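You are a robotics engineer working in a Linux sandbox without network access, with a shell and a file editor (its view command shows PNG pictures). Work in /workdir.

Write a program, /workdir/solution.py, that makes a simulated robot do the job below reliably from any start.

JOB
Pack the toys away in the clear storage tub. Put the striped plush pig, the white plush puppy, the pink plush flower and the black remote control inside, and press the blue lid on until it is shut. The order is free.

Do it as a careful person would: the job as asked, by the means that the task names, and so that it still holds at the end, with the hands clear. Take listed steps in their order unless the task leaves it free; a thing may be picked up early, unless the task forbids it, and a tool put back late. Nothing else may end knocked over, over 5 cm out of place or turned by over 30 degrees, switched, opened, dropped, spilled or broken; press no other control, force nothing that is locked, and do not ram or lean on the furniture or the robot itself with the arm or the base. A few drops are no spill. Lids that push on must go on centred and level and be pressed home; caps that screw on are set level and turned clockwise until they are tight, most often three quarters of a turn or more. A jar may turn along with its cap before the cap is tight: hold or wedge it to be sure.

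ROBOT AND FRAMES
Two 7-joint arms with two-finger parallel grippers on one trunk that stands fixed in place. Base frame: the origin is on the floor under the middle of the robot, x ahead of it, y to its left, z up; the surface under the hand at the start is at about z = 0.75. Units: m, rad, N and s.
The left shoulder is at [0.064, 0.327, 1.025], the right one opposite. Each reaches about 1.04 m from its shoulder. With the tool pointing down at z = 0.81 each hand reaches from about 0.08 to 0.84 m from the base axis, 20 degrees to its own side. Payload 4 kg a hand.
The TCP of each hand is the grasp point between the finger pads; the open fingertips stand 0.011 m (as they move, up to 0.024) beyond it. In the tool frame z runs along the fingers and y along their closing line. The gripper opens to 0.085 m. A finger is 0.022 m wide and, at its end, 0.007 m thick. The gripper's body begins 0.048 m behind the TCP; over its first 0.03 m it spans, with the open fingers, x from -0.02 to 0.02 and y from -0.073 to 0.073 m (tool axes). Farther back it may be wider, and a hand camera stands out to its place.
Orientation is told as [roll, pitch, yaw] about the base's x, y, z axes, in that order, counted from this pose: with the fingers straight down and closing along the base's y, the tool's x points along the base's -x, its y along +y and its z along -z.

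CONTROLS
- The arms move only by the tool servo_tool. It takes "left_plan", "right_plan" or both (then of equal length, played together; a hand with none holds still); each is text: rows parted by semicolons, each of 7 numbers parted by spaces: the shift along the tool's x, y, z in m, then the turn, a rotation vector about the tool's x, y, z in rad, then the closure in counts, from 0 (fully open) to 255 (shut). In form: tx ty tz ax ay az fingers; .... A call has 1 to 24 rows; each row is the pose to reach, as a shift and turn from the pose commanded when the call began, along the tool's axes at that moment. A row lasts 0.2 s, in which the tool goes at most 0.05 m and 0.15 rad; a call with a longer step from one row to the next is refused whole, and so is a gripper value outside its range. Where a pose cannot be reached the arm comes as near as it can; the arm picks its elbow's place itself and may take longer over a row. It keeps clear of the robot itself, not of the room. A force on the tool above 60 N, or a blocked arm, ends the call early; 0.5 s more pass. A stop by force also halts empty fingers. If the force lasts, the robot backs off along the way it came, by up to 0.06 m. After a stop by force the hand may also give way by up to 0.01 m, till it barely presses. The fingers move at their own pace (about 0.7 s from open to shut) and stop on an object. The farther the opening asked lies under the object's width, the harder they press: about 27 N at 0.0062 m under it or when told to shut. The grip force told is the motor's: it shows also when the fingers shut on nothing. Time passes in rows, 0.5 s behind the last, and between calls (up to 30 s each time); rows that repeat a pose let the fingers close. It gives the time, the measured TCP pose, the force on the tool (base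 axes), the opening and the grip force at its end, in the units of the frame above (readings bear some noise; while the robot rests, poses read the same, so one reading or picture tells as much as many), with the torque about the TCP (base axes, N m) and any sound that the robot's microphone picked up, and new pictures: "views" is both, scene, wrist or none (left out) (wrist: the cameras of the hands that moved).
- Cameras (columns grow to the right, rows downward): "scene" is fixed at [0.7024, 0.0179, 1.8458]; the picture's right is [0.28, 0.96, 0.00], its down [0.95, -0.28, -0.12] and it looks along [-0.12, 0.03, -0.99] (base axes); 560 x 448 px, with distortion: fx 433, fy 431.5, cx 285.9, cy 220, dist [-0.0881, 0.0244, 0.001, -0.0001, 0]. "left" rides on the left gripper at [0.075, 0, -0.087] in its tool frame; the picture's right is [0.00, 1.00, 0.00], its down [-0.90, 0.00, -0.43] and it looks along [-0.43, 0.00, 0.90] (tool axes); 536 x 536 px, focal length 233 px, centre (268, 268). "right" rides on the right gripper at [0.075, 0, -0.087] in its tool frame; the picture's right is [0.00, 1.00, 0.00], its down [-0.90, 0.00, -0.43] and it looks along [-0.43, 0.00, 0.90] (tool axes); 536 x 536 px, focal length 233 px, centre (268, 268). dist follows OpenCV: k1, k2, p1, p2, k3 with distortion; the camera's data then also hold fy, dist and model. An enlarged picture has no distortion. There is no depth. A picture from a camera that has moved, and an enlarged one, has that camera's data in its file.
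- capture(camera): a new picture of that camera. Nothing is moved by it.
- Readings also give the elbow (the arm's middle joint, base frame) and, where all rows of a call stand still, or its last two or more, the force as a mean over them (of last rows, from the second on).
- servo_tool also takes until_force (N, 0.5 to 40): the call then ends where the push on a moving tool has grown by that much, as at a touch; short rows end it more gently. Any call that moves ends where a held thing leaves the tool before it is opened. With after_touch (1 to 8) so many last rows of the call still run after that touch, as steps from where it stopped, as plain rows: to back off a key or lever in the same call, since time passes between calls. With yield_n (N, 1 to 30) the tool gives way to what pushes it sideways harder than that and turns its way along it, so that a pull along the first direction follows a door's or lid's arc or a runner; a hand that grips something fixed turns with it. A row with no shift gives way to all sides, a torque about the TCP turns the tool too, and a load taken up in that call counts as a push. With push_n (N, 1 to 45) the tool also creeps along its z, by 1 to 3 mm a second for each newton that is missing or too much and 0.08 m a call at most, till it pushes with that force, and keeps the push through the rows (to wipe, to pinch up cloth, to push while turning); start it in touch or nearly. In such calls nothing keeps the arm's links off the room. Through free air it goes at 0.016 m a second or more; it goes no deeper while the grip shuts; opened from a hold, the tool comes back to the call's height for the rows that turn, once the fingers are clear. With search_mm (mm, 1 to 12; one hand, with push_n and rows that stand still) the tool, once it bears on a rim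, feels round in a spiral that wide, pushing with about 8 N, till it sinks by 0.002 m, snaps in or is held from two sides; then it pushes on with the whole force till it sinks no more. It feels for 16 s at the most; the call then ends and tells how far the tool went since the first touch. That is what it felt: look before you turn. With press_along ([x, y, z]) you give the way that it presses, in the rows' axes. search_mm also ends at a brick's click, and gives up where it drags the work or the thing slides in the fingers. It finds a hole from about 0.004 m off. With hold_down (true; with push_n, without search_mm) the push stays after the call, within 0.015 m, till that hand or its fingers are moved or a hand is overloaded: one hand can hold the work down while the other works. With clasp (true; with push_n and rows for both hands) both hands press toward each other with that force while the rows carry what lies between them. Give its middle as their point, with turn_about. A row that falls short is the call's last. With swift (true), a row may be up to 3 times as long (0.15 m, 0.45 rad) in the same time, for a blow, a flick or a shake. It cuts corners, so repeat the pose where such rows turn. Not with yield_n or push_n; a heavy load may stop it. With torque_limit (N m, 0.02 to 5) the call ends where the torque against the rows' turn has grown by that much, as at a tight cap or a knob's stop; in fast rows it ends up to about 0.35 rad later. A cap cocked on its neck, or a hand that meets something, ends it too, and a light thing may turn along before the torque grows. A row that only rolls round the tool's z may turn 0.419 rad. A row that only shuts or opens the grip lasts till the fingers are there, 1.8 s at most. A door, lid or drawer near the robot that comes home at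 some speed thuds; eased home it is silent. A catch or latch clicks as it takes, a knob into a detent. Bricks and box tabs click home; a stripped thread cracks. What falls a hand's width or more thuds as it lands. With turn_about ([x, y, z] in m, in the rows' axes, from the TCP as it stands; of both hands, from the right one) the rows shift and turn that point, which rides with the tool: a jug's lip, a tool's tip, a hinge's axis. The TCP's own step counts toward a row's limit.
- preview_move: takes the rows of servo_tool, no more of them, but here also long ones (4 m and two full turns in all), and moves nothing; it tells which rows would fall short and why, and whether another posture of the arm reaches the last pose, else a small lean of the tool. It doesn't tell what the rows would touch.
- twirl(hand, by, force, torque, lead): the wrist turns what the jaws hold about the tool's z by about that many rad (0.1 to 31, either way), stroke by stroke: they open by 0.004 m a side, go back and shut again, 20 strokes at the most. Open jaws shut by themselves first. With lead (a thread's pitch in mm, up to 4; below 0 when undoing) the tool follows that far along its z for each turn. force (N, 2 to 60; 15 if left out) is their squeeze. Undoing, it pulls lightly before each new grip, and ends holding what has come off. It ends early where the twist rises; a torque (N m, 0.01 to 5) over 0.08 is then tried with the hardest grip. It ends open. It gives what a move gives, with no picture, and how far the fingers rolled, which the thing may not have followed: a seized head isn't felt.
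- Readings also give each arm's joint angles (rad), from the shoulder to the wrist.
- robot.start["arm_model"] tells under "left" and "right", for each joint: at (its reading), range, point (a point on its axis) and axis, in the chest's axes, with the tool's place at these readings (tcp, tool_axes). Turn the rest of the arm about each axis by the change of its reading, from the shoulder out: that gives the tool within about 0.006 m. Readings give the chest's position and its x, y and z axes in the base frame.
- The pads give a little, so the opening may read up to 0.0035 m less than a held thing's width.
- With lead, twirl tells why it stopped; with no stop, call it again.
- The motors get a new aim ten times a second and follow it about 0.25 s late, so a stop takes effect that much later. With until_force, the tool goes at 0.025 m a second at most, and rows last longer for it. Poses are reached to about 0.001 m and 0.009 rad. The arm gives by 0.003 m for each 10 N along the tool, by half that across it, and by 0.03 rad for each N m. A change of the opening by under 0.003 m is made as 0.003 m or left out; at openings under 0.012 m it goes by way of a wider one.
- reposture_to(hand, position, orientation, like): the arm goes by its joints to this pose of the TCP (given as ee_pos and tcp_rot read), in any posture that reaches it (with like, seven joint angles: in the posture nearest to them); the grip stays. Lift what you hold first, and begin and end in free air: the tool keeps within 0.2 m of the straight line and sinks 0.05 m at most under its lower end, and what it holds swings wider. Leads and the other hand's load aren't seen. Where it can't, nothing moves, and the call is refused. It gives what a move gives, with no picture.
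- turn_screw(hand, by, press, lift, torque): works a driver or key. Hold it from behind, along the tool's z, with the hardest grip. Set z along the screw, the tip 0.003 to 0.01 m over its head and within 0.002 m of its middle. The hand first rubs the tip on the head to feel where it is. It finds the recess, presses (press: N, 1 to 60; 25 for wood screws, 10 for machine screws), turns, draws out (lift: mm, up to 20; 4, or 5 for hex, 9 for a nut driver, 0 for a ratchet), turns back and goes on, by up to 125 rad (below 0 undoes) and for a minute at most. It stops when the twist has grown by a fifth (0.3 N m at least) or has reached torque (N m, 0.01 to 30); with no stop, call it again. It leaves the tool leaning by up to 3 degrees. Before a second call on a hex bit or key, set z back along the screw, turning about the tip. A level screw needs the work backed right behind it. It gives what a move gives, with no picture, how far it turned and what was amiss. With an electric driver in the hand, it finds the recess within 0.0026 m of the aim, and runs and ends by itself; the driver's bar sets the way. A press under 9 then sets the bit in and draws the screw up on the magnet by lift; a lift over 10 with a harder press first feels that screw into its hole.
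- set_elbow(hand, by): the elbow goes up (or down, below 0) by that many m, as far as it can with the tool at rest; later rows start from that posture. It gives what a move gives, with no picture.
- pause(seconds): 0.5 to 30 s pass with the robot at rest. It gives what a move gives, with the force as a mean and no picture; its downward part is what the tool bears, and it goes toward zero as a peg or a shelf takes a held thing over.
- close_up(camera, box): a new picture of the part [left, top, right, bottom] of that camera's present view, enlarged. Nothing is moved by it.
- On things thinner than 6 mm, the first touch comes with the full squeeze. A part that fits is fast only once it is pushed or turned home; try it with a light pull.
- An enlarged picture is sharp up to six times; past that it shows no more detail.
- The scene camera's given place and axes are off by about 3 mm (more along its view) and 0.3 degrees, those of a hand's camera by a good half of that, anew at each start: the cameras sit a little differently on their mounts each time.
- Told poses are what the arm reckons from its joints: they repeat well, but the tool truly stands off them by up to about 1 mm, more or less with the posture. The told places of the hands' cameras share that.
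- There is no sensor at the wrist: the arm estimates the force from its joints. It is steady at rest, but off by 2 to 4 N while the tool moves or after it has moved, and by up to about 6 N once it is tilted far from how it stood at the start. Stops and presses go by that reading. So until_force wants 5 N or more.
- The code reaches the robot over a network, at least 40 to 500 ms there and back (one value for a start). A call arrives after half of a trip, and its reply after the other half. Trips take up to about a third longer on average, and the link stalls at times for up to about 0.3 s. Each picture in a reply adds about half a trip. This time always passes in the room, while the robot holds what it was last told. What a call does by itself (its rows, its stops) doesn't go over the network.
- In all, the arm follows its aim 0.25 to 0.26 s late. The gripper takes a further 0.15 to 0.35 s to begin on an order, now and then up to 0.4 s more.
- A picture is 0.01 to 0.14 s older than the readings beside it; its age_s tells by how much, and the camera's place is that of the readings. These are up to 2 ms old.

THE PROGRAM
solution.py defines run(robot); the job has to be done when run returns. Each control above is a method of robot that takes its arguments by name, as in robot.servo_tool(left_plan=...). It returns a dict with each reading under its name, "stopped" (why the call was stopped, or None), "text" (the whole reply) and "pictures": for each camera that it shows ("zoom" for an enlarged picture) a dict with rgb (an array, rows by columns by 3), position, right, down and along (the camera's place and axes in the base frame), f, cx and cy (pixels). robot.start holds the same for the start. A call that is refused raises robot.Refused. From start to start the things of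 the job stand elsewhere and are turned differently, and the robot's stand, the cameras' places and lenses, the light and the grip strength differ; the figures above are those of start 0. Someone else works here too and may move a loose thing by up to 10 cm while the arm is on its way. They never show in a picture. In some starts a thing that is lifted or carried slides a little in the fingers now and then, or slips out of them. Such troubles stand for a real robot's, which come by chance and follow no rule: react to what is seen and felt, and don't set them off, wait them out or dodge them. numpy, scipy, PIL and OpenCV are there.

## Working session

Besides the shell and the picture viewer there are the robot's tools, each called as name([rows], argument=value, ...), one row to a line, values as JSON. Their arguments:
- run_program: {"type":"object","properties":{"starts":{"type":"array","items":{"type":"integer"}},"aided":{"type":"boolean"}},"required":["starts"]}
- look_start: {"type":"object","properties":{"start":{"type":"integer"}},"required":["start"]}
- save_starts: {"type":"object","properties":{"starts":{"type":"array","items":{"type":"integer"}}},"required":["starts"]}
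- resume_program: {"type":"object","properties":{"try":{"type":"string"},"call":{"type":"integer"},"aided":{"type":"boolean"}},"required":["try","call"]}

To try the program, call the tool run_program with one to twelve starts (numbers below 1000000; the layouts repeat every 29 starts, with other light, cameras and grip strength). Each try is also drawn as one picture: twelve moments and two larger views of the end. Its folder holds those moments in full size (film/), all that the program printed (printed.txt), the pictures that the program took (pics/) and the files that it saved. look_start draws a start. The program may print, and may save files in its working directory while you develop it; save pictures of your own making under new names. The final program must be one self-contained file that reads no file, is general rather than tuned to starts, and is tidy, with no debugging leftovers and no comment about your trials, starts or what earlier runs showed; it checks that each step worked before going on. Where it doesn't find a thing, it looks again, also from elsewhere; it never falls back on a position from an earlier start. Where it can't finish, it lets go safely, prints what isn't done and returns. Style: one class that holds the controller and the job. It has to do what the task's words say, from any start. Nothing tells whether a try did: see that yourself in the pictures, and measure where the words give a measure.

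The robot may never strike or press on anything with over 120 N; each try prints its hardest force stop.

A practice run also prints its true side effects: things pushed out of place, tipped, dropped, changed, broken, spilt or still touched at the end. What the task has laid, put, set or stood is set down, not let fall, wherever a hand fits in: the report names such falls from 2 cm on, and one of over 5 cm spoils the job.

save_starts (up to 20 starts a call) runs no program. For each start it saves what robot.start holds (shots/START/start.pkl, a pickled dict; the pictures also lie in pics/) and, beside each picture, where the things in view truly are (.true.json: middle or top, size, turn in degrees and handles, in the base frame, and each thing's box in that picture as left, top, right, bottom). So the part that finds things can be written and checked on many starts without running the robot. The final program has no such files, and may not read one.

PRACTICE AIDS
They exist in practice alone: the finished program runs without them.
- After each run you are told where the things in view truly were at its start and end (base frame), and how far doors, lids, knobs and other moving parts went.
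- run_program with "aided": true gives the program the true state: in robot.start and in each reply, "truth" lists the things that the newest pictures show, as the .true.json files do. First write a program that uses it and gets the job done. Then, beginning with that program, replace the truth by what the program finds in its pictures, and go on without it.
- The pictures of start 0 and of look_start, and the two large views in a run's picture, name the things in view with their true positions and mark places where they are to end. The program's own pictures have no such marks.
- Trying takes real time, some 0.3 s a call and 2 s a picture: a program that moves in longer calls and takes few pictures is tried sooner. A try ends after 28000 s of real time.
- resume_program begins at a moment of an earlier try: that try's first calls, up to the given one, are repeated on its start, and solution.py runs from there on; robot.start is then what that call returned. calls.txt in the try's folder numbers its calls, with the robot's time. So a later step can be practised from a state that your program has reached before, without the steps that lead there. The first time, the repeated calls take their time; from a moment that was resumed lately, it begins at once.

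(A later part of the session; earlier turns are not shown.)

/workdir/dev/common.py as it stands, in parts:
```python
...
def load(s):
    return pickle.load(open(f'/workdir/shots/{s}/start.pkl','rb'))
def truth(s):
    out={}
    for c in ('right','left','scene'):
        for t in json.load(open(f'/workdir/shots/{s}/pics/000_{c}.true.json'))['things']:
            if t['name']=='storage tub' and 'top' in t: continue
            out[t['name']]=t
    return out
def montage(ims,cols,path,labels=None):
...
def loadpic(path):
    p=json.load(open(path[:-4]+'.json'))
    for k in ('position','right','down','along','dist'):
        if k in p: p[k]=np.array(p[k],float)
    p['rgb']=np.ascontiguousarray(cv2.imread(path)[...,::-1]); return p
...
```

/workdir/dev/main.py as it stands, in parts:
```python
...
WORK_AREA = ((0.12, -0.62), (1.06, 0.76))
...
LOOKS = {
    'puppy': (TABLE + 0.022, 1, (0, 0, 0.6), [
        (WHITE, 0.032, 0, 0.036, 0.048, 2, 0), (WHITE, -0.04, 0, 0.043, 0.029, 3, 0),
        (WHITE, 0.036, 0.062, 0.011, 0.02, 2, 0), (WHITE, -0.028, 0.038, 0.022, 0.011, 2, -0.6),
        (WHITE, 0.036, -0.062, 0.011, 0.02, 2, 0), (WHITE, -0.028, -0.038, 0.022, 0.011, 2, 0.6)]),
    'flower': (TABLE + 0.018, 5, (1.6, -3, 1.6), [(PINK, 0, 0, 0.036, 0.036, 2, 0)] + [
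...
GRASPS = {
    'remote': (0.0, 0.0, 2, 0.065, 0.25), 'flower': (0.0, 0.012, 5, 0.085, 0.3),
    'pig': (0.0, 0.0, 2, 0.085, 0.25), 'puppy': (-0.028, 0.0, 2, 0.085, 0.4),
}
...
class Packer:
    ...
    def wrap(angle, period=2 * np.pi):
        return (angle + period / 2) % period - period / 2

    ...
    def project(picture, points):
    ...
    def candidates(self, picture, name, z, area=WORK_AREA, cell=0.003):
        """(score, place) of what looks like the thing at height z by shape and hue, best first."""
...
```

run_program(starts=[3,5,7,8,10,11,12,13], aided=true)

```text
start 3: the program ran to its end; ended at 301 s after 142 calls; force stops 0; side effects: none; picture: runs/040_start3/film.png
truly, at the start (base frame, m): remote control middle [0.352, -0.008, 0.761], turned -169.0 degrees; storage tub top [0.677, 0.37, 0.753], turned 69.0 degrees; striped plush pig middle [0.45, -0.104, 0.776]; storage tub middle [0.677, 0.37, 0.802], turned 69.0 degrees; plush puppy middle [0.79, 0.081, 0.768]; plush flower middle [0.642, -0.049, 0.768]; drive stick middle [0.31, -0.02, 0.787], turned to -0.0 degrees (shut 0.0, open 25.0)
truly, at the end (base frame, m): remote control middle [0.663, 0.327, 0.764], turned 157.0 degrees; storage tub top [0.677, 0.369, 0.753], turned 68.0 degrees; striped plush pig middle [0.695, 0.326, 0.801]; storage tub middle [0.677, 0.369, 0.802], turned 68.0 degrees; plush puppy middle [0.695, 0.379, 0.811]; plush flower middle [0.689, 0.397, 0.77]; tub lid middle [0.682, 0.371, 0.854], turned -112.0 degrees; drive stick middle [0.621, 0.34, 0.79], turned to -0.0 degrees (shut 0.0, open 25.0); front wheels middle [0.9, 0.496, 0.781], turned to 6.0 degrees (shut 0.0, open 360.0); battery cover middle [0.9, 0.544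, 0.794], turned -90.0 degrees; radio car middle [0.9, 0.548, 0.773], turned -90.0 degrees; artificial plant middle [0.633, 0.084, 0.781], turned -129.0 degrees; rear wheels middle [0.9, 0.599, 0.788], turned to 0.0 degrees (shut 0.0, open 360.0)
truly, parts that move: drive stick turns from 0 (shut) to 25 (open) degrees: -0 at the start, -0 to -0 on the way, -0 at the end; light button slides from 0 (shut) to 3 (open) mm: -0 at the start, -0 to -0 on the way, -0 at the end; front wheels turns from 0 (shut) to 360 (open) degrees: 6 at the start, 6 to 6 on the way, 6 at the end; rear wheels turns from 0 (shut) to 360 (open) degrees: 0 at the start, 0 to 0 on the way, 0 at the end; clear pencil case lid turns from 0 (shut) to 115 (open) degrees: -0 at the start, -0 to -0 on the way, -0 at the end; blue pencil case lid turns from 0 (shut) to 115 (open) degrees: -0 at the start, -0 to -0 on the way, -0 at the end; test button slides from 0 (shut) to 3 (open) mm: -0 at the start, -0 to -0 on the way, -0 at the end; pink box lid turns from 0 (shut) to 115 (open) degrees: -0 at the start, -0 to -0 on the way, -0 at the end
picks 5 surveys 4 stowlooks 5 drags 1 pushes 1 takes 1 lost 0 short 0 | The toys are in the tub and the lid is shut.

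start 5: the program ran to its end; ended at 334 s after 172 calls; force stops 0; side effects: old cell was pushed out of place; car was pushed out of place; old cell was pushed out of place; old cell was pushed out of place; picture: runs/040_start5/film.png
truly, at the start (base frame, m): remote control middle [0.269, 0.191, 0.761], turned -3.0 degrees; storage tub top [0.539, 0.351, 0.753], turned -150.0 degrees; striped plush pig middle [0.4, -0.104, 0.776]; storage tub middle [0.539, 0.351, 0.802], turned -150.0 degrees; plush puppy middle [0.74, 0.081, 0.768]; plush flower middle [0.592, -0.049, 0.768]; drive stick middle [0.313, 0.193, 0.787], turned to -0.0 degrees (shut 0.0, open 25.0); light button middle [0.232, 0.174, 0.764], slid to -0.0 (shut 0.0, open 0.003); artificial plant middle [0.583, 0.084, 0.781], turned -129.0 degrees
truly, at the end (base frame, m): striped plush pig middle [0.545, 0.298, 0.802]; storage tub middle [0.539, 0.351, 0.802], turned -149.0 degrees; plush puppy middle [0.555, 0.37, 0.798]; plush flower middle [0.523, 0.371, 0.77]; cover screw middle [0.843, 0.577, 0.79], turned -99.0 degrees; battery cover middle [0.847, 0.604, 0.794], turned -99.0 degrees; front wheels middle [0.839, 0.556, 0.781], turned to -86.2 degrees (shut 0.0, open 360.0); radio car middle [0.848, 0.608, 0.773], turned -99.0 degrees; rear wheels middle [0.855, 0.659, 0.788], turned to -14.2 degrees (shut 0.0, open 360.0); car power switch middle [0.861, 0.674, 0.798], slid to 0.0 (shut 0.0, open 0.006); green box lid middle [0.797, 0.83, 0.778], turned to -0.0 degrees (shut 0.0, open 115.0); rechargeable battery middle [0.821, 0.826, 0.759], turned -84.0 degrees; rechargeable battery middle [0.8, 0.83, 0.759], turned -84.0 degrees; green box middle [0.8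, 0.83, 0.761], turned -84.0 degrees; rechargeable battery middle [0.779, 0.834, 0.759], turned -84.0 degrees; battery tester middle [0.64, 0.82, 0.765], turned -90.0 degrees
truly, parts that move: drive stick turns from 0 (shut) to 25 (open) degrees: -0 at the start, -0.3 to 0.2 on the way, 0.1 at the end; light button slides from 0 (shut) to 3 (open) mm: -0 at the start, -0 to -0 on the way, -0 at the end; front wheels turns from 0 (shut) to 360 (open) degrees: 6 at the start, -92.6 to 6 on the way, -86.2 at the end; rear wheels turns from 0 (shut) to 360 (open) degrees: 0 at the start, -14.2 to 0.3 on the way, -14.2 at the end; clear pencil case lid turns from 0 (shut) to 115 (open) degrees: -0 at the start, -0 to -0 on the way, -0 at the end; blue pencil case lid turns from 0 (shut) to 115 (open) degrees: -0 at the start, -0 to -0 on the way, -0 at the end; car power switch slides from 0 (shut) to 6 (open) mm: 0 at the start, 0 to 0 on the way, 0 at the end; green box lid turns from 0 (shut) to 115 (open) degrees: -0 at the start, -0 to -0 on the way, -0 at the end
picks 11 surveys 5 stowlooks 4 drags 0 pushes 0 takes 0 lost 1 short 0 | Stopped: the remote could not be taken Not done: the remote is not in the tub, the lid is not shut

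start 7: the program ran to its end; ended at 346 s after 157 calls; force stops 0; side effects: none; picture: runs/040_start7/film.png
truly, at the start (base frame, m): remote control middle [0.336, 0.385, 0.761], turned -87.0 degrees; storage tub top [0.589, 0.372, 0.753], turned 28.0 degrees; striped plush pig middle [0.4, -0.104, 0.776]; storage tub middle [0.589, 0.372, 0.802], turned 28.0 degrees; plush puppy middle [0.74, 0.081, 0.768]; plush flower middle [0.592, -0.049, 0.768]; artificial plant middle [0.583, 0.084, 0.781], turned -129.0 degrees; drive stick middle [0.342, 0.341, 0.787], turned to -0.0 degrees (shut 0.0, open 25.0)
truly, at the end (base frame, m): remote control middle [0.63, 0.319, 0.764], turned -145.0 degrees; striped plush pig middle [0.587, 0.327, 0.795]; storage tub middle [0.59, 0.368, 0.802], turned 28.0 degrees; plush puppy middle [0.595, 0.391, 0.801]; plush flower middle [0.569, 0.39, 0.77]; tub lid middle [0.591, 0.371, 0.854], turned -154.0 degrees; drive stick middle [0.597, 0.29, 0.79], turned to 0.0 degrees (shut 0.0, open 25.0); front wheels middle [0.85, 0.496, 0.781], turned to 6.0 degrees (shut 0.0, open 360.0); battery cover middle [0.85, 0.544, 0.794], turned -90.0 degrees; artificial plant middle [0.583, 0.084, 0.781], turned -129.0 degrees; radio car middle [0.85, 0.548, 0.773], turned -90.0 degrees; rear wheels middle [0.85, 0.599, 0.788], turned to 0.0 degrees (shut 0.0, open 360.0)
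truly, parts that move: drive stick turns from 0 (shut) to 25 (open) degrees: -0 at the start, -0 to 25 on the way, 0 at the end; light button slides from 0 (shut) to 3 (open) mm: -0 at the start, -0 to -0 on the way, -0 at the end; front wheels turns from 0 (shut) to 360 (open) degrees: 6 at the start, 6 to 6 on the way, 6 at the end; rear wheels turns from 0 (shut) to 360 (open) degrees: 0 at the start, 0 to 0 on the way, 0 at the end; clear pencil case lid turns from 0 (shut) to 115 (open) degrees: -0 at the start, -0 to -0 on the way, -0 at the end; blue pencil case lid turns from 0 (shut) to 115 (open) degrees: -0 at the start, -0 to -0 on the way, -0 at the end; pink box lid turns from 0 (shut) to 115 (open) degrees: -0 at the start, -0 to -0 on the way, -0 at the end
picks 4 surveys 4 stowlooks 5 drags 2 pushes 1 takes 1 lost 1 short 0 | The toys are in the tub and the lid is shut.

start 8: the program ran to its end; ended at 406 s after 164 calls; force stops 0; side effects: none; picture: runs/040_start8/film.png
truly, at the start (base frame, m): remote control middle [0.469, 0.166, 0.761], turned 34.0 degrees; storage tub top [0.698, 0.371, 0.753], turned -154.0 degrees; striped plush pig middle [0.5, -0.154, 0.776]; storage tub middle [0.698, 0.371, 0.802], turned -154.0 degrees; plush puppy middle [0.84, 0.031, 0.768]; plush flower middle [0.692, -0.099, 0.768]; drive stick middle [0.503, 0.194, 0.787], turned to -0.0 degrees (shut 0.0, open 25.0); light button middle [0.449, 0.13, 0.764], slid to -0.0 (shut 0.0, open 0.003)
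truly, at the end (base frame, m): remote control middle [0.716, 0.327, 0.764], turned 22.0 degrees; striped plush pig middle [0.698, 0.313, 0.802]; storage tub middle [0.699, 0.371, 0.802], turned -154.0 degrees; plush puppy middle [0.706, 0.384, 0.801]; plush flower middle [0.684, 0.393, 0.77]; tub lid middle [0.699, 0.374, 0.854], turned -153.0 degrees; drive stick middle [0.755, 0.347, 0.79], turned to 0.1 degrees (shut 0.0, open 25.0); front wheels middle [0.95, 0.446, 0.781], turned to 6.0 degrees (shut 0.0, open 360.0); battery cover middle [0.95, 0.494, 0.794], turned -90.0 degrees; radio car middle [0.95, 0.498, 0.773], turned -90.0 degrees; rear wheels middle [0.95, 0.549, 0.788], turned to 0.0 degrees (shut 0.0, open 360.0); artificial plant middle [0.683, 0.034, 0.781], turned -129.0 degrees
truly, parts that move: drive stick turns from 0 (shut) to 25 (open) degrees: -0 at the start, -0.1 to 0.1 on the way, 0.1 at the end; light button slides from 0 (shut) to 3 (open) mm: -0 at the start, -0 to -0 on the way, -0 at the end; front wheels turns from 0 (shut) to 360 (open) degrees: 6 at the start, 6 to 6 on the way, 6 at the end; rear wheels turns from 0 (shut) to 360 (open) degrees: 0 at the start, 0 to 0 on the way, 0 at the end; test button slides from 0 (shut) to 3 (open) mm: -0 at the start, -0 to -0 on the way, -0 at the end; clear pencil case lid turns from 0 (shut) to 115 (open) degrees: -0 at the start, -0 to -0 on the way, -0 at the end; blue pencil case lid turns from 0 (shut) to 115 (open) degrees: -0 at the start, -0 to -0 on the way, -0 at the end; green box lid turns from 0 (shut) to 115 (open) degrees: -0 at the start, -0 to -0 on the way, -0 at the end
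picks 4 surveys 4 stowlooks 5 drags 1 pushes 1 takes 1 lost 0 short 3 | The toys are in the tub and the lid is shut.

start 10: the program ran to its end; ended at 324 s after 153 calls; force stops 0; side effects: none; picture: runs/040_start10/film.png
truly, at the start (base frame, m): remote control middle [0.413, -0.038, 0.761], turned 18.0 degrees; storage tub top [0.792, 0.284, 0.753], turned 5.0 degrees; striped plush pig middle [0.4, -0.154, 0.776]; storage tub middle [0.792, 0.284, 0.802], turned 5.0 degrees; plush puppy middle [0.74, 0.031, 0.768]; plush flower middle [0.592, -0.099, 0.768]; drive stick middle [0.454, -0.021, 0.787], turned to -0.0 degrees (shut 0.0, open 25.0); light button middle [0.384, -0.067, 0.764], slid to -0.0 (shut 0.0, open 0.003); artificial plant middle [0.583, 0.034, 0.781], turned -129.0 degrees
truly, at the end (base frame, m): remote control middle [0.794, 0.239, 0.764], turned -176.0 degrees; striped plush pig middle [0.831, 0.264, 0.801]; storage tub middle [0.793, 0.284, 0.802], turned 5.0 degrees; plush puppy middle [0.803, 0.311, 0.81]; plush flower middle [0.783, 0.308, 0.77]; tub lid middle [0.793, 0.284, 0.854], turned -89.0 degrees; drive stick middle [0.75, 0.232, 0.79], turned to 0.1 degrees (shut 0.0, open 25.0); front wheels middle [0.85, 0.446, 0.781], turned to 6.0 degrees (shut 0.0, open 360.0); cover screw middle [0.85, 0.467, 0.79], turned -90.0 degrees; battery cover middle [0.85, 0.494, 0.794], turned -90.0 degrees; radio car middle [0.85, 0.498, 0.773], turned -90.0 degrees; rear wheels middle [0.85, 0.549, 0.788], turned to 0.0 degrees (shut 0.0, open 360.0); artificial plant middle [0.583, 0.034, 0.781], turned -129.0 degrees; clear pencil case lid middle [0.944, -0.065, 0.776], turned to -0.0 degrees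 (shut 0.0, open 115.0); screwdriver middle [0.948, -0.087, 0.76], turned -90.0 degrees; clear pencil case middle [0.946, -0.065, 0.76], turned -91.0 degrees
truly, parts that move: drive stick turns from 0 (shut) to 25 (open) degrees: -0 at the start, -0 to 0.1 on the way, 0.1 at the end; light button slides from 0 (shut) to 3 (open) mm: -0 at the start, -0 to -0 on the way, -0 at the end; front wheels turns from 0 (shut) to 360 (open) degrees: 6 at the start, 6 to 6 on the way, 6 at the end; rear wheels turns from 0 (shut) to 360 (open) degrees: 0 at the start, 0 to 0 on the way, 0 at the end; clear pencil case lid turns from 0 (shut) to 115 (open) degrees: -0 at the start, -0 to -0 on the way, -0 at the end; blue pencil case lid turns from 0 (shut) to 115 (open) degrees: -0 at the start, -0 to -0 on the way, -0 at the end; car power switch slides from 0 (shut) to 6 (open) mm: 0 at the start, 0 to 0 on the way, 0 at the end; test button slides from 0 (shut) to 3 (open) mm: -0 at the start, -0 to -0 on the way, -0 at the end
picks 4 surveys 4 stowlooks 5 drags 1 pushes 1 takes 1 lost 0 short 1 | The toys are in the tub and the lid is shut.

start 11: the program ran to its end; ended at 306 s after 134 calls; force stops 0; side effects: none; picture: runs/040_start11/film.png
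truly, at the start (base frame, m): remote control middle [0.37, 0.127, 0.761], turned 104.0 degrees; storage tub top [0.61, 0.368, 0.753], turned 82.0 degrees; striped plush pig middle [0.4, -0.054, 0.776]; storage tub middle [0.61, 0.368, 0.802], turned 82.0 degrees; plush puppy middle [0.74, 0.131, 0.768]; plush flower middle [0.592, 0.001, 0.768]; drive stick middle [0.355, 0.169, 0.787], turned to -0.0 degrees (shut 0.0, open 25.0); light button middle [0.397, 0.097, 0.764], slid to -0.0 (shut 0.0, open 0.003); artificial plant middle [0.583, 0.134, 0.781], turned -129.0 degrees
truly, at the end (base frame, m): remote control middle [0.606, 0.323, 0.764], turned 168.0 degrees; striped plush pig middle [0.636, 0.33, 0.801]; storage tub middle [0.611, 0.368, 0.802], turned 82.0 degrees; plush puppy middle [0.626, 0.382, 0.811]; plush flower middle [0.614, 0.398, 0.77]; tub lid middle [0.612, 0.367, 0.854], turned -98.0 degrees; drive stick middle [0.562, 0.328, 0.79], turned to -0.0 degrees (shut 0.0, open 25.0); artificial plant middle [0.583, 0.134, 0.781], turned -129.0 degrees; front wheels middle [0.85, 0.546, 0.781], turned to 6.0 degrees (shut 0.0, open 360.0); battery cover middle [0.85, 0.594, 0.794], turned -90.0 degrees; radio car middle [0.85, 0.598, 0.773], turned -90.0 degrees; rear wheels middle [0.85, 0.649, 0.788], turned to 0.0 degrees (shut 0.0, open 360.0)
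truly, parts that move: drive stick turns from 0 (shut) to 25 (open) degrees: -0 at the start, -0 to 0.1 on the way, -0 at the end; light button slides from 0 (shut) to 3 (open) mm: -0 at the start, -0 to -0 on the way, -0 at the end; front wheels turns from 0 (shut) to 360 (open) degrees: 6 at the start, 6 to 6 on the way, 6 at the end; rear wheels turns from 0 (shut) to 360 (open) degrees: 0 at the start, 0 to 0 on the way, 0 at the end; clear pencil case lid turns from 0 (shut) to 115 (open) degrees: -0 at the start, -0 to -0 on the way, -0 at the end; blue pencil case lid turns from 0 (shut) to 115 (open) degrees: -0 at the start, -0 to -0 on the way, -0 at the end; pink box lid turns from 0 (shut) to 115 (open) degrees: -0 at the start, -0 to -0 on the way, -0 at the end
picks 4 surveys 3 stowlooks 5 drags 1 pushes 1 takes 1 lost 0 short 0 | The toys are in the tub and the lid is shut.

start 12: the program ran to its end; ended at 371 s after 162 calls; force stops 0; side effects: none; picture: runs/040_start12/film.png
truly, at the start (base frame, m): remote control middle [0.458, 0.076, 0.761], turned -112.0 degrees; storage tub top [0.636, 0.429, 0.753], turned -164.0 degrees; striped plush pig middle [0.5, -0.054, 0.776]; storage tub middle [0.636, 0.429, 0.802], turned -164.0 degrees; plush puppy middle [0.84, 0.131, 0.768]; plush flower middle [0.692, 0.001, 0.768]; drive stick middle [0.445, 0.034, 0.787], turned to -0.0 degrees (shut 0.0, open 25.0)
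truly, at the end (base frame, m): remote control middle [0.643, 0.383, 0.764], turned 13.0 degrees; striped plush pig middle [0.624, 0.376, 0.802]; storage tub middle [0.637, 0.429, 0.802], turned -164.0 degrees; plush puppy middle [0.654, 0.445, 0.799]; plush flower middle [0.625, 0.452, 0.77]; tub lid middle [0.64, 0.429, 0.854], turned -76.0 degrees; drive stick middle [0.685, 0.397, 0.79], turned to -0.0 degrees (shut 0.0, open 25.0); artificial plant middle [0.683, 0.134, 0.781], turned -129.0 degrees; front wheels middle [0.95, 0.546, 0.781], turned to 6.0 degrees (shut 0.0, open 360.0); battery cover middle [0.95, 0.594, 0.794], turned -90.0 degrees; radio car middle [0.95, 0.598, 0.773], turned -90.0 degrees; rear wheels middle [0.95, 0.649, 0.788], turned to 0.0 degrees (shut 0.0, open 360.0)
truly, parts that move: drive stick turns from 0 (shut) to 25 (open) degrees: -0 at the start, -0.2 to -0 on the way, -0 at the end; light button slides from 0 (shut) to 3 (open) mm: -0 at the start, -0 to -0 on the way, -0 at the end; front wheels turns from 0 (shut) to 360 (open) degrees: 6 at the start, 6 to 6 on the way, 6 at the end; rear wheels turns from 0 (shut) to 360 (open) degrees: 0 at the start, 0 to 0 on the way, 0 at the end; clear pencil case lid turns from 0 (shut) to 115 (open) degrees: -0 at the start, -0 to -0 on the way, -0 at the end; blue pencil case lid turns from 0 (shut) to 115 (open) degrees: -0 at the start, -0 to -0 on the way, -0 at the end; pink box lid turns from 0 (shut) to 115 (open) degrees: -0 at the start, -0 to -0 on the way, -0 at the end
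picks 4 surveys 4 stowlooks 5 drags 1 pushes 1 takes 1 lost 0 short 0 | The toys are in the tub and the lid is shut.

start 13: the program ran to its end; ended at 292 s after 153 calls; force stops 0; side effects: none; picture: runs/040_start13/film.png
truly, at the start (base frame, m): remote control middle [0.269, 0.042, 0.761], turned 82.0 degrees; storage tub top [0.643, 0.338, 0.753], turned 113.0 degrees; striped plush pig middle [0.45, -0.104, 0.776]; storage tub middle [0.643, 0.338, 0.802], turned 113.0 degrees; plush puppy middle [0.79, 0.081, 0.768]; plush flower middle [0.642, -0.049, 0.768]; artificial plant middle [0.633, 0.084, 0.781], turned -129.0 degrees; drive stick middle [0.271, 0.086, 0.787], turned to -0.0 degrees (shut 0.0, open 25.0); light button middle [0.282, 0.004, 0.764], slid to -0.0 (shut 0.0, open 0.003)
truly, at the end (base frame, m): remote control middle [0.665, 0.286, 0.764], turned -148.0 degrees; storage tub top [0.644, 0.338, 0.753], turned 113.0 degrees; striped plush pig middle [0.612, 0.293, 0.794]; storage tub middle [0.644, 0.338, 0.802], turned 113.0 degrees; plush puppy middle [0.659, 0.357, 0.799]; plush flower middle [0.632, 0.367, 0.77]; tub lid middle [0.645, 0.336, 0.854], turned -158.0 degrees; light button middle [0.686, 0.321, 0.767], slid to -0.0 (shut 0.0, open 0.003); artificial plant middle [0.633, 0.084, 0.781], turned -129.0 degrees; front wheels middle [0.9, 0.496, 0.781], turned to 6.0 degrees (shut 0.0, open 360.0); battery cover middle [0.9, 0.544, 0.794], turned -90.0 degrees; radio car middle [0.9, 0.548, 0.773], turned -90.0 degrees; rear wheels middle [0.9, 0.6, 0.788], turned to 0.0 degrees (shut 0.0, open 360.0)
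truly, parts that move: drive stick turns from 0 (shut) to 25 (open) degrees: -0 at the start, -0.1 to 25 on the way, 0.9 at the end; light button slides from 0 (shut) to 3 (open) mm: -0 at the start, -0 to -0 on the way, -0 at the end; front wheels turns from 0 (shut) to 360 (open) degrees: 6 at the start, 6 to 6 on the way, 6 at the end; rear wheels turns from 0 (shut) to 360 (open) degrees: 0 at the start, 0 to 0 on the way, 0 at the end; clear pencil case lid turns from 0 (shut) to 115 (open) degrees: -0 at the start, -0 to -0 on the way, -0 at the end; blue pencil case lid turns from 0 (shut) to 115 (open) degrees: -0 at the start, -0 to -0 on the way, -0 at the end; car power switch slides from 0 (shut) to 6 (open) mm: 0 at the start, 0 to 0 on the way, 0 at the end; pink box lid turns from 0 (shut) to 115 (open) degrees: -0 at the start, -0 to -0 on the way, -0 at the end
picks 5 surveys 3 stowlooks 5 drags 1 pushes 1 takes 1 lost 0 short 2 | The toys are in the tub and the lid is shut.
```

```bash
cd /workdir; for s in 3 5 7 8 10 11 12 13; do echo "--- $s"; grep -n "== survey" -A14 runs/040_start$s/log.txt | grep "cand \(remote\|pig\|puppy\|flower\)" | tail -4 | cut -c1-90 | awk '{$1="";print}' | tr '\n' ';' | sed 's/err mm[^;]*//g'; echo; done; echo; grep -n "drive stick\|left the tool\|out of reach" runs/040_start{7,13,8,10}/log.txt | cut -c1-250 | awk -F: '{k=$1; if(c[k]++<4) print}'
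```

```text
--- 3
 cand flower 0.22[ 0.99 -0.359 0.105] 0.05[0.744 0.322 1.152] ; cand pig 0.17[0.702 0.334 5.934] 0.12[ 0.543 -0.539 1.571] ; cand remote 0.25[0.66 0.37 3.665] 0.21[0.639 0.388 4.363] ; cand flower 0.22[ 0.99 -0.359 0.105] 0.05[0.744 0.322 1.152] ;
--- 5
 cand flower 0.17[ 0.948 -0.368 0.105] 0.06[0.534 0.397 0.314] ; cand pig 0.27[0.546 0.292 0.524] 0.13[0.915 0.049 0. ] ; cand remote 0.21[0.549 0.355 5.061] 0.18[ 0.87 -0.494 2.269] ; cand remote 0.21[0.549 0.355 5.061] 0.18[ 0.87 -0.494 2.269] ;
--- 7
 cand flower 0.06[0.618 0.337 0.209] 0.04[ 0.261 -0.38 0.733] ; cand pig 0.18[0.576 0.331 0.349] 0.15[0.906 0.046 0. ] ; cand remote 0.23[0.624 0.325 3.665] 0.23[ 0.738 -0.455 3.142] ; cand remote 0.23[0.624 0.325 3.665] 0.23[ 0.738 -0.455 3.142] ;
--- 8
 cand flower 0.06[0.75 0.331 0.942] 0.04[ 0.384 -0.401 0. ] ; cand pig 0.35[0.702 0.307 0.524] 0.17[0.69 0.274 4.887] ; cand remote 0.19[0.669 0.451 0.349] 0.18[0.693 0.394 5.061] ; cand pig 0.35[0.702 0.307 0.524] 0.17[0.69 0.274 4.887] ;
--- 10
 cand flower 0.08[ 0.948 -0.416 0. ] 0.05[0.501 0.07 0. ] ; cand pig 0.14[0.834 0.193 1.745] 0.12[0.687 0.244 0.349] ; cand remote 0.20[0.798 0.241 3.142] 0.20[0.969 0.433 4.712] ; cand remote 0.20[0.798 0.241 3.142] 0.20[0.969 0.433 4.712] ;
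--- 11
 cand flower 0.07[0.669 0.367 0.942] 0.06[0.234 0.373 0.733] ; cand pig 0.17[0.63 0.334 0. ] 0.17[0.63 0.349 0. ] ; cand remote 0.19[0.957 0.526 4.712] 0.18[0.99 0.4 4.712] ; cand remote 0.19[0.957 0.526 4.712] 0.18[0.99 0.4 4.712] ;
--- 12
 cand flower 0.12[ 1.047 -0.317 0. ] 0.07[ 1.059 -0.296 0.628] ; cand pig 0.25[0.627 0.379 0.349] 0.25[0.633 0.361 0.349] ; cand remote 0.20[0.645 0.454 4.712] 0.19[0.645 0.358 3.665] ; cand pig 0.25[0.627 0.379 0.349] 0.25[0.633 0.361 0.349] ;
--- 13
 cand flower 0.20[ 0.993 -0.365 0.105] 0.07[ 0.969 -0.371 0.628] ; cand pig 0.13[0.966 0.043 0. ] 0.11[ 0.963 -0.05 0. ] ; cand remote 0.19[0.648 0.301 6.109] 0.17[0.675 0.298 6.109] ; cand remote 0.19[0.648 0.301 6.109] 0.17[0.675 0.298 6.109] ;

runs/040_start7/log.txt:43:[17] 50s servo l [0.61, 0.3423, 0.8333] w 0.0 F [-1.0, 0.2, 0.8]  ['stopped in row 14 (left hand): the held thing left the tool; the commanded pose is now the measured one']
runs/040_start7/log.txt:130:    ! drive stick 25.0
runs/040_start13/log.txt:130:    ! drive stick 25.0
runs/040_start13/log.txt:175:    ! drive stick 5.7
runs/040_start13/log.txt:231:[92] 175s servo l [0.7207, 0.4447, 0.9499] w 0.0852 F [0.2, -0.5, 1.0]  ['left hand out of reach, approached as far as the arm can: row 5 (row 5: the arm is stretched; short by 0.024 m and 0.087 rad)']
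runs/040_start13/log.txt:240:[94] 176s servo l [0.7196, 0.4455, 0.9558] w 0.0852 F [-0.5, -0.8, 0.8]  ['left hand out of reach, approached as far as the arm can: row 1 (row 1: joint 4 at its end (1 is at the shoulder); short by 0.014 m and 0.0 ']
runs/040_start8/log.txt:236:[98] 238s servo l [0.7008, 0.2085, 0.9565] w 0.085 F [-1.4, -0.6, -0.5]  ['left hand out of reach, approached as far as the arm can: row 1 (row 1: joint 4, 6 at its end (1 is at the shoulder); short by 0.013 m and 0']
runs/040_start8/log.txt:255:[103] 262s servo l [0.7011, 0.2087, 0.9567] w 0.085 F [-1.8, -0.4, -1.9]  ['left hand out of reach, approached as far as the arm can: row 1 (row 1: joint 4, 6 at its end (1 is at the shoulder); short by 0.014 m and 0']
runs/040_start8/log.txt:345:[144] 359s servo r [0.5682, 0.3074, 0.8579] w 0.0304 F [4.5, -1.2, 1.1] [0.7 1.6 -0.9 1.3 -0.1 -1.5 2.5] e1.02 ["right hand out of reach, approached as far as the arm can: row 1 (row 1: the arm can't take that pose from th
runs/040_start10/log.txt:331:[134] 283s servo r [0.7743, 0.143, 0.8578] w 0.0304 F [0.5, -1.8, 0.2] [0.2 1.7 -0.4 0.4 1.8 -1.2 0.5] e0.99 ['right hand out of reach, approached as far as the arm can: row 1 (row 1: the arm is stretched; short by 0.0 m 
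```

```bash
cd /workdir; grep -n "^==\|lowtrc" runs/040_start5/log.txt | cut -c1-110 | sed -n 22,50p; grep -h lowtrc runs/040_start{3,7,8,10,11,12,13}/log.txt | awk '{print $3}' | tr '\n' ' '
```

```text
145:== stow ['puppy', np.float64(0.7799)]
146:== find ['left', 'tub']
157:    lowtrc tub 0.72 [0.5415 0.3509 0.5362] err mm [ 2.5 -0.1] -0.3 deg
166:== survey []
179:== approach ['remote']
186:== pick ['remote', True]
191:== approach ['remote']
201:== pick ['remote', np.True_]
205:== approach ['remote']
207:== survey []
254:== pick ['remote', np.True_]
258:== approach ['remote']
266:== pick ['remote', np.True_]
271:== approach ['remote']
279:== pick ['remote', np.False_]
287:== approach ['remote']
294:== survey []
325:== pick ['remote', np.True_]
330:== approach ['remote']
337:== survey []
373:== pick ['remote', np.True_]
0.69 0.84 0.59 0.89 0.65 0.85 0.68 0.78 0.66 0.74 0.68 0.69 0.72 0.85 0.64 0.78 0.71 0.90 0.65 0.90 0.66 0.83 0.71 0.79 0.66 0.77 0.70 0.78 0.67 0.15 0.22 
```

```bash
cd /workdir; cat > dev/t10.py <<'EOF'
import re,glob,sys,collections
R=collections.defaultdict(list)
for f in sorted(glob.glob('runs/0[3-9][0-9]_start*/')):
    if f<'runs/035' : continue
    try: L=open(f+'log.txt').read().split('\n')
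    except: L=open(f+'printed.txt').read().split('\n')
    cam=None; z=None
    for l in L:
        m=re.match(r"\[\d+\] \d+s \w+ l \[([-\d.]+), ([-\d.]+), ([-\d.]+)\]",l)
        if m: z=float(m[3])
        m=re.match(r"\[\d+\] (capture|close_up) \{'camera': '(\w+)'",l)
        if m: cam=m[2]
        m=re.match(r"\s+cand (remote|pig|puppy|flower|plant) ([\d.]+)\[.*?\](?: ([\d.]+)\[.*?\])? err mm \[\s*([-\d.]+)\s+([-\d.]+)\s*\]",l)
        if m and cam:
            e=(float(m[4])**2+float(m[5])**2)**.5
            k='scene' if cam=='scene' else 'hover' if z>0.9 else 'close'
            R[m[1],k,e<20].append((float(m[2]),round(e),f[5:-1]))
for k in sorted(R):
    v=sorted(R[k],reverse=not k[2]); print(k,len(v),'med',v[len(v)//2][0],'maxerr' ,max(x[1] for x in v) if k[2] else '', ' '.join('%.2f(%s)'%(a,c.replace('start','')) for a,b,c in v[:5]))
EOF
python3 dev/t10.py
```

```text
('flower', 'close', True) 14 med 0.5 maxerr 5 0.46(036_5) 0.46(040_5) 0.50(040_10) 0.50(040_13) 0.50(036_8)
('flower', 'hover', True) 18 med 0.64 maxerr 7 0.41(035_2) 0.62(035_1) 0.63(036_8) 0.63(036_5) 0.63(040_5)
('flower', 'scene', False) 24 med 0.12 maxerr  0.22(040_3) 0.22(040_3) 0.21(040_3) 0.21(040_3) 0.20(040_13)
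('flower', 'scene', True) 25 med 0.61 maxerr 9 0.17(040_10) 0.39(035_4) 0.40(036_7) 0.40(040_7) 0.40(040_7)
('pig', 'close', True) 18 med 0.34 maxerr 12 0.30(036_9) 0.30(036_6) 0.31(040_12) 0.32(040_11) 0.32(040_3)
('pig', 'hover', True) 26 med 0.34 maxerr 16 0.25(040_8) 0.25(040_8) 0.27(035_2) 0.28(040_12) 0.29(040_12)
('pig', 'scene', False) 5 med 0.14 maxerr  0.14(040_13) 0.14(040_10) 0.14(040_10) 0.13(040_13) 0.13(036_7)
('pig', 'scene', True) 45 med 0.35 maxerr 17 0.16(040_11) 0.16(040_3) 0.17(040_11) 0.17(040_3) 0.17(040_3)
('plant', 'hover', False) 16 med 0.0 maxerr  0.11(036_6) 0.07(035_1) 0.00(036_10) 0.00(036_6) 0.00(036_5)
('plant', 'hover', True) 55 med 0.27 maxerr 15 0.03(036_10) 0.03(036_10) 0.03(036_10) 0.09(035_2) 0.09(040_5)
('plant', 'scene', True) 39 med 0.44 maxerr 14 0.11(035_1) 0.12(036_10) 0.12(040_10) 0.13(036_10) 0.13(036_10)
('puppy', 'close', True) 14 med 0.36 maxerr 6 0.30(036_4) 0.31(036_8) 0.31(040_8) 0.33(036_6) 0.33(036_7)
('puppy', 'hover', True) 18 med 0.45 maxerr 4 0.32(036_7) 0.32(040_7) 0.33(035_2) 0.38(036_4) 0.38(035_4)
('puppy', 'scene', False) 19 med 0.18 maxerr  0.22(036_7) 0.20(035_4) 0.19(040_10) 0.19(040_7) 0.19(040_10)
('puppy', 'scene', True) 29 med 0.49 maxerr 15 0.21(040_8) 0.21(040_8) 0.21(040_8) 0.22(040_12) 0.22(040_12)
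('remote', 'close', False) 12 med 0.21 maxerr  0.28(040_5) 0.28(040_5) 0.25(036_10) 0.24(040_5) 0.23(040_5)
('remote', 'close', True) 22 med 0.3 maxerr 14 0.23(036_8) 0.26(036_10) 0.26(036_9) 0.26(040_10) 0.27(036_3)
('remote', 'hover', False) 58 med 0.2 maxerr  0.26(040_8) 0.26(036_10) 0.25(040_5) 0.24(040_5) 0.24(036_10)
('remote', 'hover', True) 36 med 0.41 maxerr 16 0.19(040_13) 0.19(040_10) 0.22(040_12) 0.23(040_10) 0.29(040_13)
('remote', 'scene', False) 32 med 0.21 maxerr  0.25(040_3) 0.25(040_3) 0.25(040_3) 0.25(040_3) 0.23(040_7)
('remote', 'scene', True) 29 med 0.33 maxerr 14 0.20(040_10) 0.20(040_10) 0.21(040_10) 0.23(040_7) 0.23(040_7)
```

```bash
cd /workdir; cat > dev/data.py <<'EOF'
import sys,glob,json,os; sys.path.insert(0,'/workdir/dev')
from common import *
N={'plush puppy':'puppy','plush flower':'flower','striped plush pig':'pig','remote control':'remote','storage tub':'tub','tub lid':'lid','artificial plant':'plant'}
def runpics(pattern='runs/0[3-9][0-9]_start*/'):
    """yields (path, camera, truth dict, width)"""
    for f in sorted(glob.glob(pattern)):
        if f<'runs/035' or not os.path.exists(f+'truthlog.json'): continue
        log=json.load(open(f+'truthlog.json')); pics=[p for p in sorted(glob.glob(f+'pics/*.png')) if '/000_' not in p]
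        if len(pics)!=len(log): continue
        for p,e in zip(pics,log):
            T={N[t['name']]:t for t in e['truth'] or [] if t['name'] in N and 'centre' in t}
            yield p,p.split('_')[-1][:-4],T,e['w']
def getpic(p,cam,w):
    pic=loadpic(p)
    if cam in('left','right'):
        rows,columns=np.indices(pic['rgb'].shape[:2]); aside=abs(columns-pic['cx'])-1000*(w.get(cam) or 0.085); below=rows-pic['cy']
        pic['gripper']=(below>140)|(aside>-10)&(below>15+0.5*np.maximum(aside-35,0))
    return pic
def crop(pic,place,z,h=0.09,v=0.05,res=0.001):
    from main import Packer
    a,b=np.meshgrid(np.arange(-h,h,res),np.arange(v,-v,-res)); q=(a+1j*b)*np.exp(1j*place[2])+place[0]+1j*place[1]
    uv=Packer.project(pic,np.dstack([q.real,q.imag,np.full(a.shape,z)])).astype(np.float32)
    return cv2.remap(pic['rgb'],uv[...,0],uv[...,1],cv2.INTER_CUBIC)
EOF
cat > dev/t11.py <<'EOF'
from data import *
ims=[];lab=[]; seen=set()
for p,cam,T,w in runpics('runs/040*/'):
    if 'remote' in T and T['remote']['centre'][2]<0.762 and cam in('scene','left'):
        pic=getpic(p,cam,w); k=(p.split('/')[1],cam,pic['position'][2]>1.0)
        if k in seen: continue
        seen.add(k); t=T['remote']; ims.append(crop(pic,[*t['centre'][:2],np.radians(t['yaw'])],0.768,res=0.0007)); lab.append(k[0][9:]+cam[0])
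montage(ims,6,'v/a.png',lab)
EOF
PYTHONPATH=dev python3 dev/t11.py
```

```text
Traceback (most recent call last):
  File "/workdir/dev/t11.py", line 1, in <module>
    from data import *
  File "/workdir/dev/data.py", line 2, in <module>
    from common import *
  File "/workdir/dev/common.py", line 1, in <module>
    import pickle, json, numpy as np, cv2
ModuleNotFoundError: No module named 'cv2'
```

View /workdir/v/a.png

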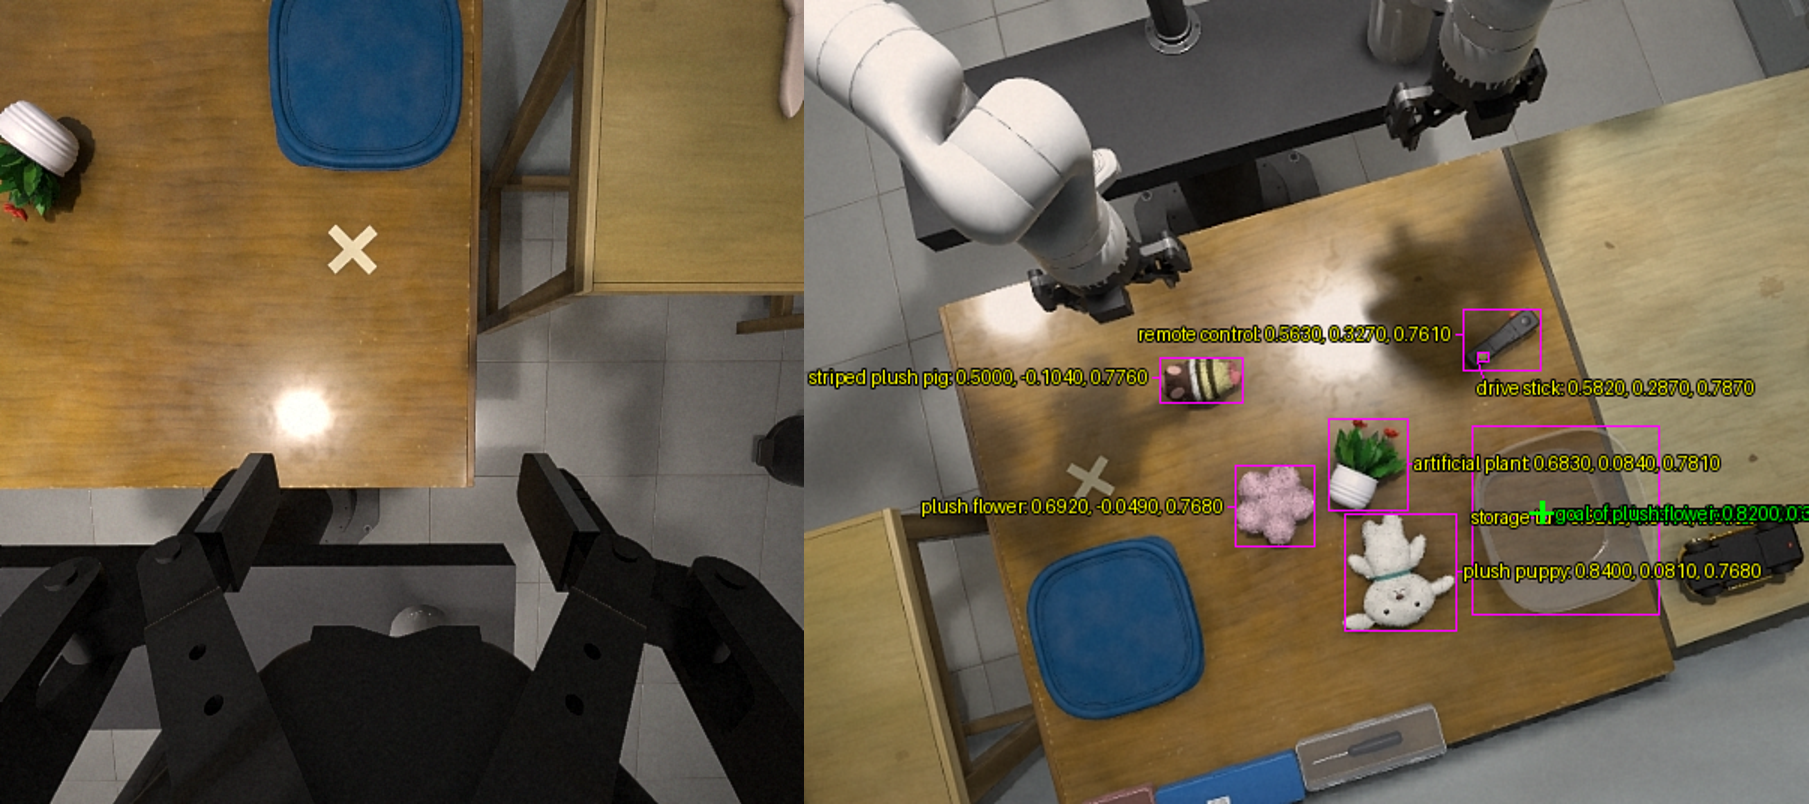

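```bash
cd /workdir; rm v/a.png; python3 dev/t11.py && ls -la v/a.png
```

```text
-rw-r--r-- 1 agent agent 1093465 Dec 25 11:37 v/a.png
```

View /workdir/v/a.png

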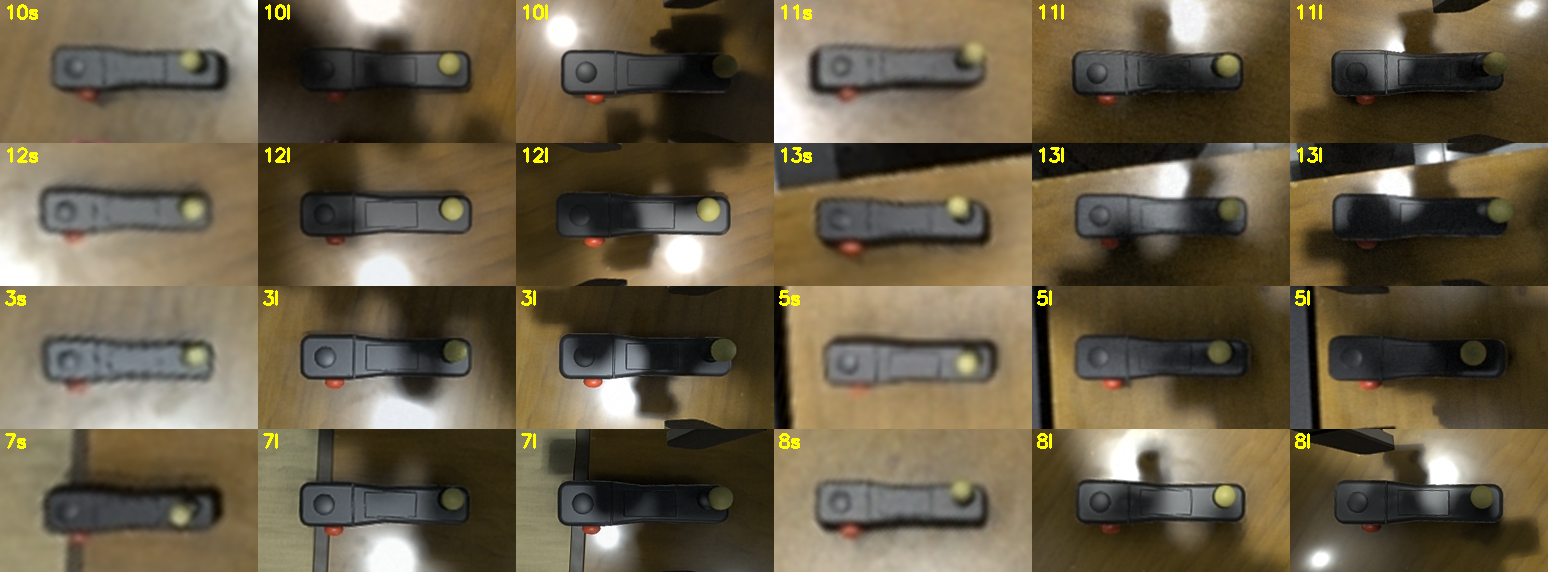

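```bash
cd /workdir; nproc; cat > dev/t12.py <<'EOF'
from data import *
import main, pickle
from main import *
from multiprocessing import Pool
cv2.setNumThreads(1)
class R: start=load(0)
P=Packer(R)
def items():
    for p,cam,T,w in runpics():
        if cam in('scene','left'): yield p,cam,T,w
    for s in sorted(int(x) for x in os.listdir('shots')):
        T={N[k]:t for k,t in truth(s).items() if k in N and 'centre' in t}
        yield f'shots/{s}/pics/000_scene.png','scene',T,{}
def work(it):
    p,cam,T,w=it; pic=getpic(p,cam,w); out=[]
    if cam=='scene': area,cell=WORK_AREA,0.003
    else:
        c=pic['position'][:2]+pic['along'][:2]*0.2; area,cell=(c-0.24,c+0.24),0.002
    for name in GRASPS:
        z=LOOKS[name][0]; t=T.get(name)
        for sc,pl in P.candidates(pic,name,z,area,cell)[:6]:
            if sc<0.04: continue
            e=norm(pl[:2]-t['centre'][:2]) if t else 1
            tub=T.get('tub'); intub=bool(tub) and norm(pl[:2]-tub['centre'][:2])<0.115
            other=[n for n in T if n not in (name,'tub') and norm(pl[:2]-T[n]['centre'][:2])<0.045]
            dy=abs(P.wrap(pl[2]-np.radians(t['yaw']))) if t and 'yaw' in t else 0
            out.append(dict(p=p,cam=cam,h=pic['position'][2],name=name,score=sc,place=pl,e=e,dy=dy,intub=intub,other=other,held=bool(t) and t['centre'][2]>0.785 or (w.get('left') or 1)<0.04,known=bool(t),crop=crop(pic,pl,z,0.09,0.06,0.002)))
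    return out
if __name__=='__main__':
    I=list(items()); print(len(I))
    with Pool(os.cpu_count()) as pool: D=sum(pool.map(work,I,4),[])
    pickle.dump(D,open('v/cands.pkl','wb')); print(len(D))
EOF
time OMP_NUM_THREADS=1 OPENBLAS_NUM_THREADS=1 python3 dev/t12.py
```

```text
2
499
10537
real	2m57.637s
user	5m30.436s
sys	0m16.811s
```

```bash
cd /workdir; cat > dev/t13.py <<'EOF'
from data import *
D=pickle.load(open('v/cands.pkl','rb'))
def feats(c):
    v=cv2.GaussianBlur(np.log(np.float32(c)+12),(0,0),0.8)
    a,b=np.meshgrid(np.arange(-0.09,0.09,0.002),np.arange(0.06,-0.06,-0.002))
    red=v[...,0]-v[...,1]; yel=v[...,1]-v[...,2]
    def blob(m,x,y,tol,r0,r1):
        k=np.hypot(*np.mgrid[-8:9,-8:9])*0.002
        ring=np.uint8((k>r0)&(k<r1))
        return (m-cv2.dilate(m,ring))[np.hypot(a-x,b-y)<tol].max()
    def dog(m,x,y,tol,s):
        return (m-cv2.GaussianBlur(m,(0,0),s/0.002))[np.hypot(a-x,b-y)<tol].max()
    return blob(red,-0.036,-0.018,0.008,0.009,0.012), dog(red,-0.036,-0.018,0.008,0.008), dog(yel-red,0.046,0,0.016,0.008)
for cam in('scene','left'):
    T=[d for d in D if d['name']=='remote' and d['cam']==cam and d['e']<0.016 and d['dy']<0.3 and not d['intub'] and not d['held']]
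    F=[d for d in D if d['name']=='remote' and d['cam']==cam and d['e']>0.07 and not d['intub'] and not d['other'] and not d['held'] and d['score']>0.08]
    for lab,S in(('true',T),('false',F)):
        f=np.array([(d['score'],*feats(d['crop'])) for d in S]); print(cam,lab,len(S))
        print(np.percentile(f,[0,2,10,50] if lab=='true' else [50,90,98,100],axis=0).T.round(2))
for name in('pig','flower','puppy'):
  for cam in('scene','left'):
    T=[d['score'] for d in D if d['name']==name and d['cam']==cam and d['e']<0.012 and not d['intub'] and not d['held'] and d['score']>=max(x['score'] for x in D if x['p']==d['p'] and x['name']==name and x['e']<0.012)]
    F=[d['score'] for d in D if d['name']==name and d['cam']==cam and d['e']>0.09 and not d['intub'] and not d['other'] and not d['held']]
    print(name,cam,len(T),np.percentile(T,[0,2,10,50]).round(2),len(F),np.percentile(F,[50,90,98,100]).round(2))
EOF
python3 dev/t13.py
```

```text
scene true 43
[[0.23 0.24 0.3  0.41]
 [0.06 0.11 0.14 0.21]
 [0.17 0.17 0.19 0.25]
 [0.13 0.13 0.14 0.18]]
scene false 498
[[ 0.21  0.25  0.28  0.36]
 [-0.    0.01  0.04  0.29]
 [ 0.02  0.06  0.1   0.26]
 [ 0.07  0.16  0.21  0.37]]
left true 51
[[ 0.21  0.25  0.28  0.37]
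 [-0.07 -0.07 -0.05  0.39]
 [ 0.    0.    0.06  0.44]
 [ 0.04  0.11  0.2   0.24]]
left false 832
[[ 0.16  0.2   0.22  0.28]
 [-0.    0.01  0.59  0.75]
 [ 0.02  0.08  0.52  0.67]
 [ 0.09  0.2   0.54  0.99]]
pig scene 95 [0.15 0.2  0.26 0.41] 333 [0.12 0.14 0.15 0.17]
pig left 62 [0.27 0.3  0.31 0.34] 514 [0.07 0.1  0.12 0.14]
flower scene 101 [0.35 0.4  0.47 0.62] 270 [0.07 0.19 0.22 0.23]
flower left 55 [0.09 0.09 0.12 0.5 ] 150 [0.05 0.06 0.07 0.09]
puppy scene 95 [0.35 0.35 0.43 0.5 ] 448 [0.16 0.19 0.22 0.26]
puppy left 80 [0.17 0.24 0.32 0.44] 567 [0.08 0.14 0.16 0.17]
```

```bash
cd /workdir; cat >> dev/t13.py <<'EOF'
ims=[];lab=[]
def add(S,k):
    for d in S[:k]:
        ims.append(cv2.resize(d['crop'],None,fx=2,fy=2,interpolation=cv2.INTER_CUBIC)); f=feats(d['crop']); lab.append('%.2f %.2f %.2f'%(d['score'],f[1],f[2]))
    print([(d['p'][5:].replace('start','').replace('pics/','')[:-4],d['place'][:2].round(2).tolist()) for d in S[:k]][::2])
for cam in('scene','left'):
    T=[d for d in D if d['name']=='remote' and d['cam']==cam and d['e']<0.016 and d['dy']<0.3 and not d['intub'] and not d['held']]
    F=[d for d in D if d['name']=='remote' and d['cam']==cam and d['e']>0.07 and not d['intub'] and not d['other'] and not d['held'] and d['score']>0.08]
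    add(sorted(T,key=lambda d:feats(d['crop'])[1]),8)
    add(sorted(F,key=lambda d:-feats(d['crop'])[1]),8)
    add(sorted(F,key=lambda d:-d['score']),8)
montage(ims,8,'v/a.png',lab)
EOF
python3 dev/t13.py | tail -6
```

```text
[('040_5/005_scene', [0.27, 0.19]), ('/6/000_scene', [0.32, 0.19]), ('/76/000_scene', [0.26, 0.26]), ('/48/000_scene', [0.35, -0.03])]
[('040_8/112_scene', [0.98, 0.54]), ('/68/000_scene', [0.87, 0.55]), ('/96/000_scene', [0.8, -0.41]), ('/44/000_scene', [0.29, -0.33])]
[('/102/000_scene', [0.44, -0.1]), ('/60/000_scene', [0.43, 0.18]), ('/41/000_scene', [0.57, 0.54]), ('/77/000_scene', [0.31, 0.24])]
[('040_3/018_left', [0.34, -0.01]), ('040_3/011_left', [0.34, -0.02]), ('036_8/011_left', [0.42, 0.22]), ('036_3/011_left', [0.34, -0.01])]
[('040_5/203_left', [0.88, 0.65]), ('040_5/179_left', [0.87, 0.63]), ('040_5/126_left', [0.88, 0.61]), ('040_5/104_left', [0.88, 0.61])]
[('040_5/099_left', [0.87, 0.49]), ('040_8/121_left', [0.94, 0.44]), ('040_5/097_left', [0.87, 0.49]), ('040_5/152_left', [0.87, 0.5])]
```

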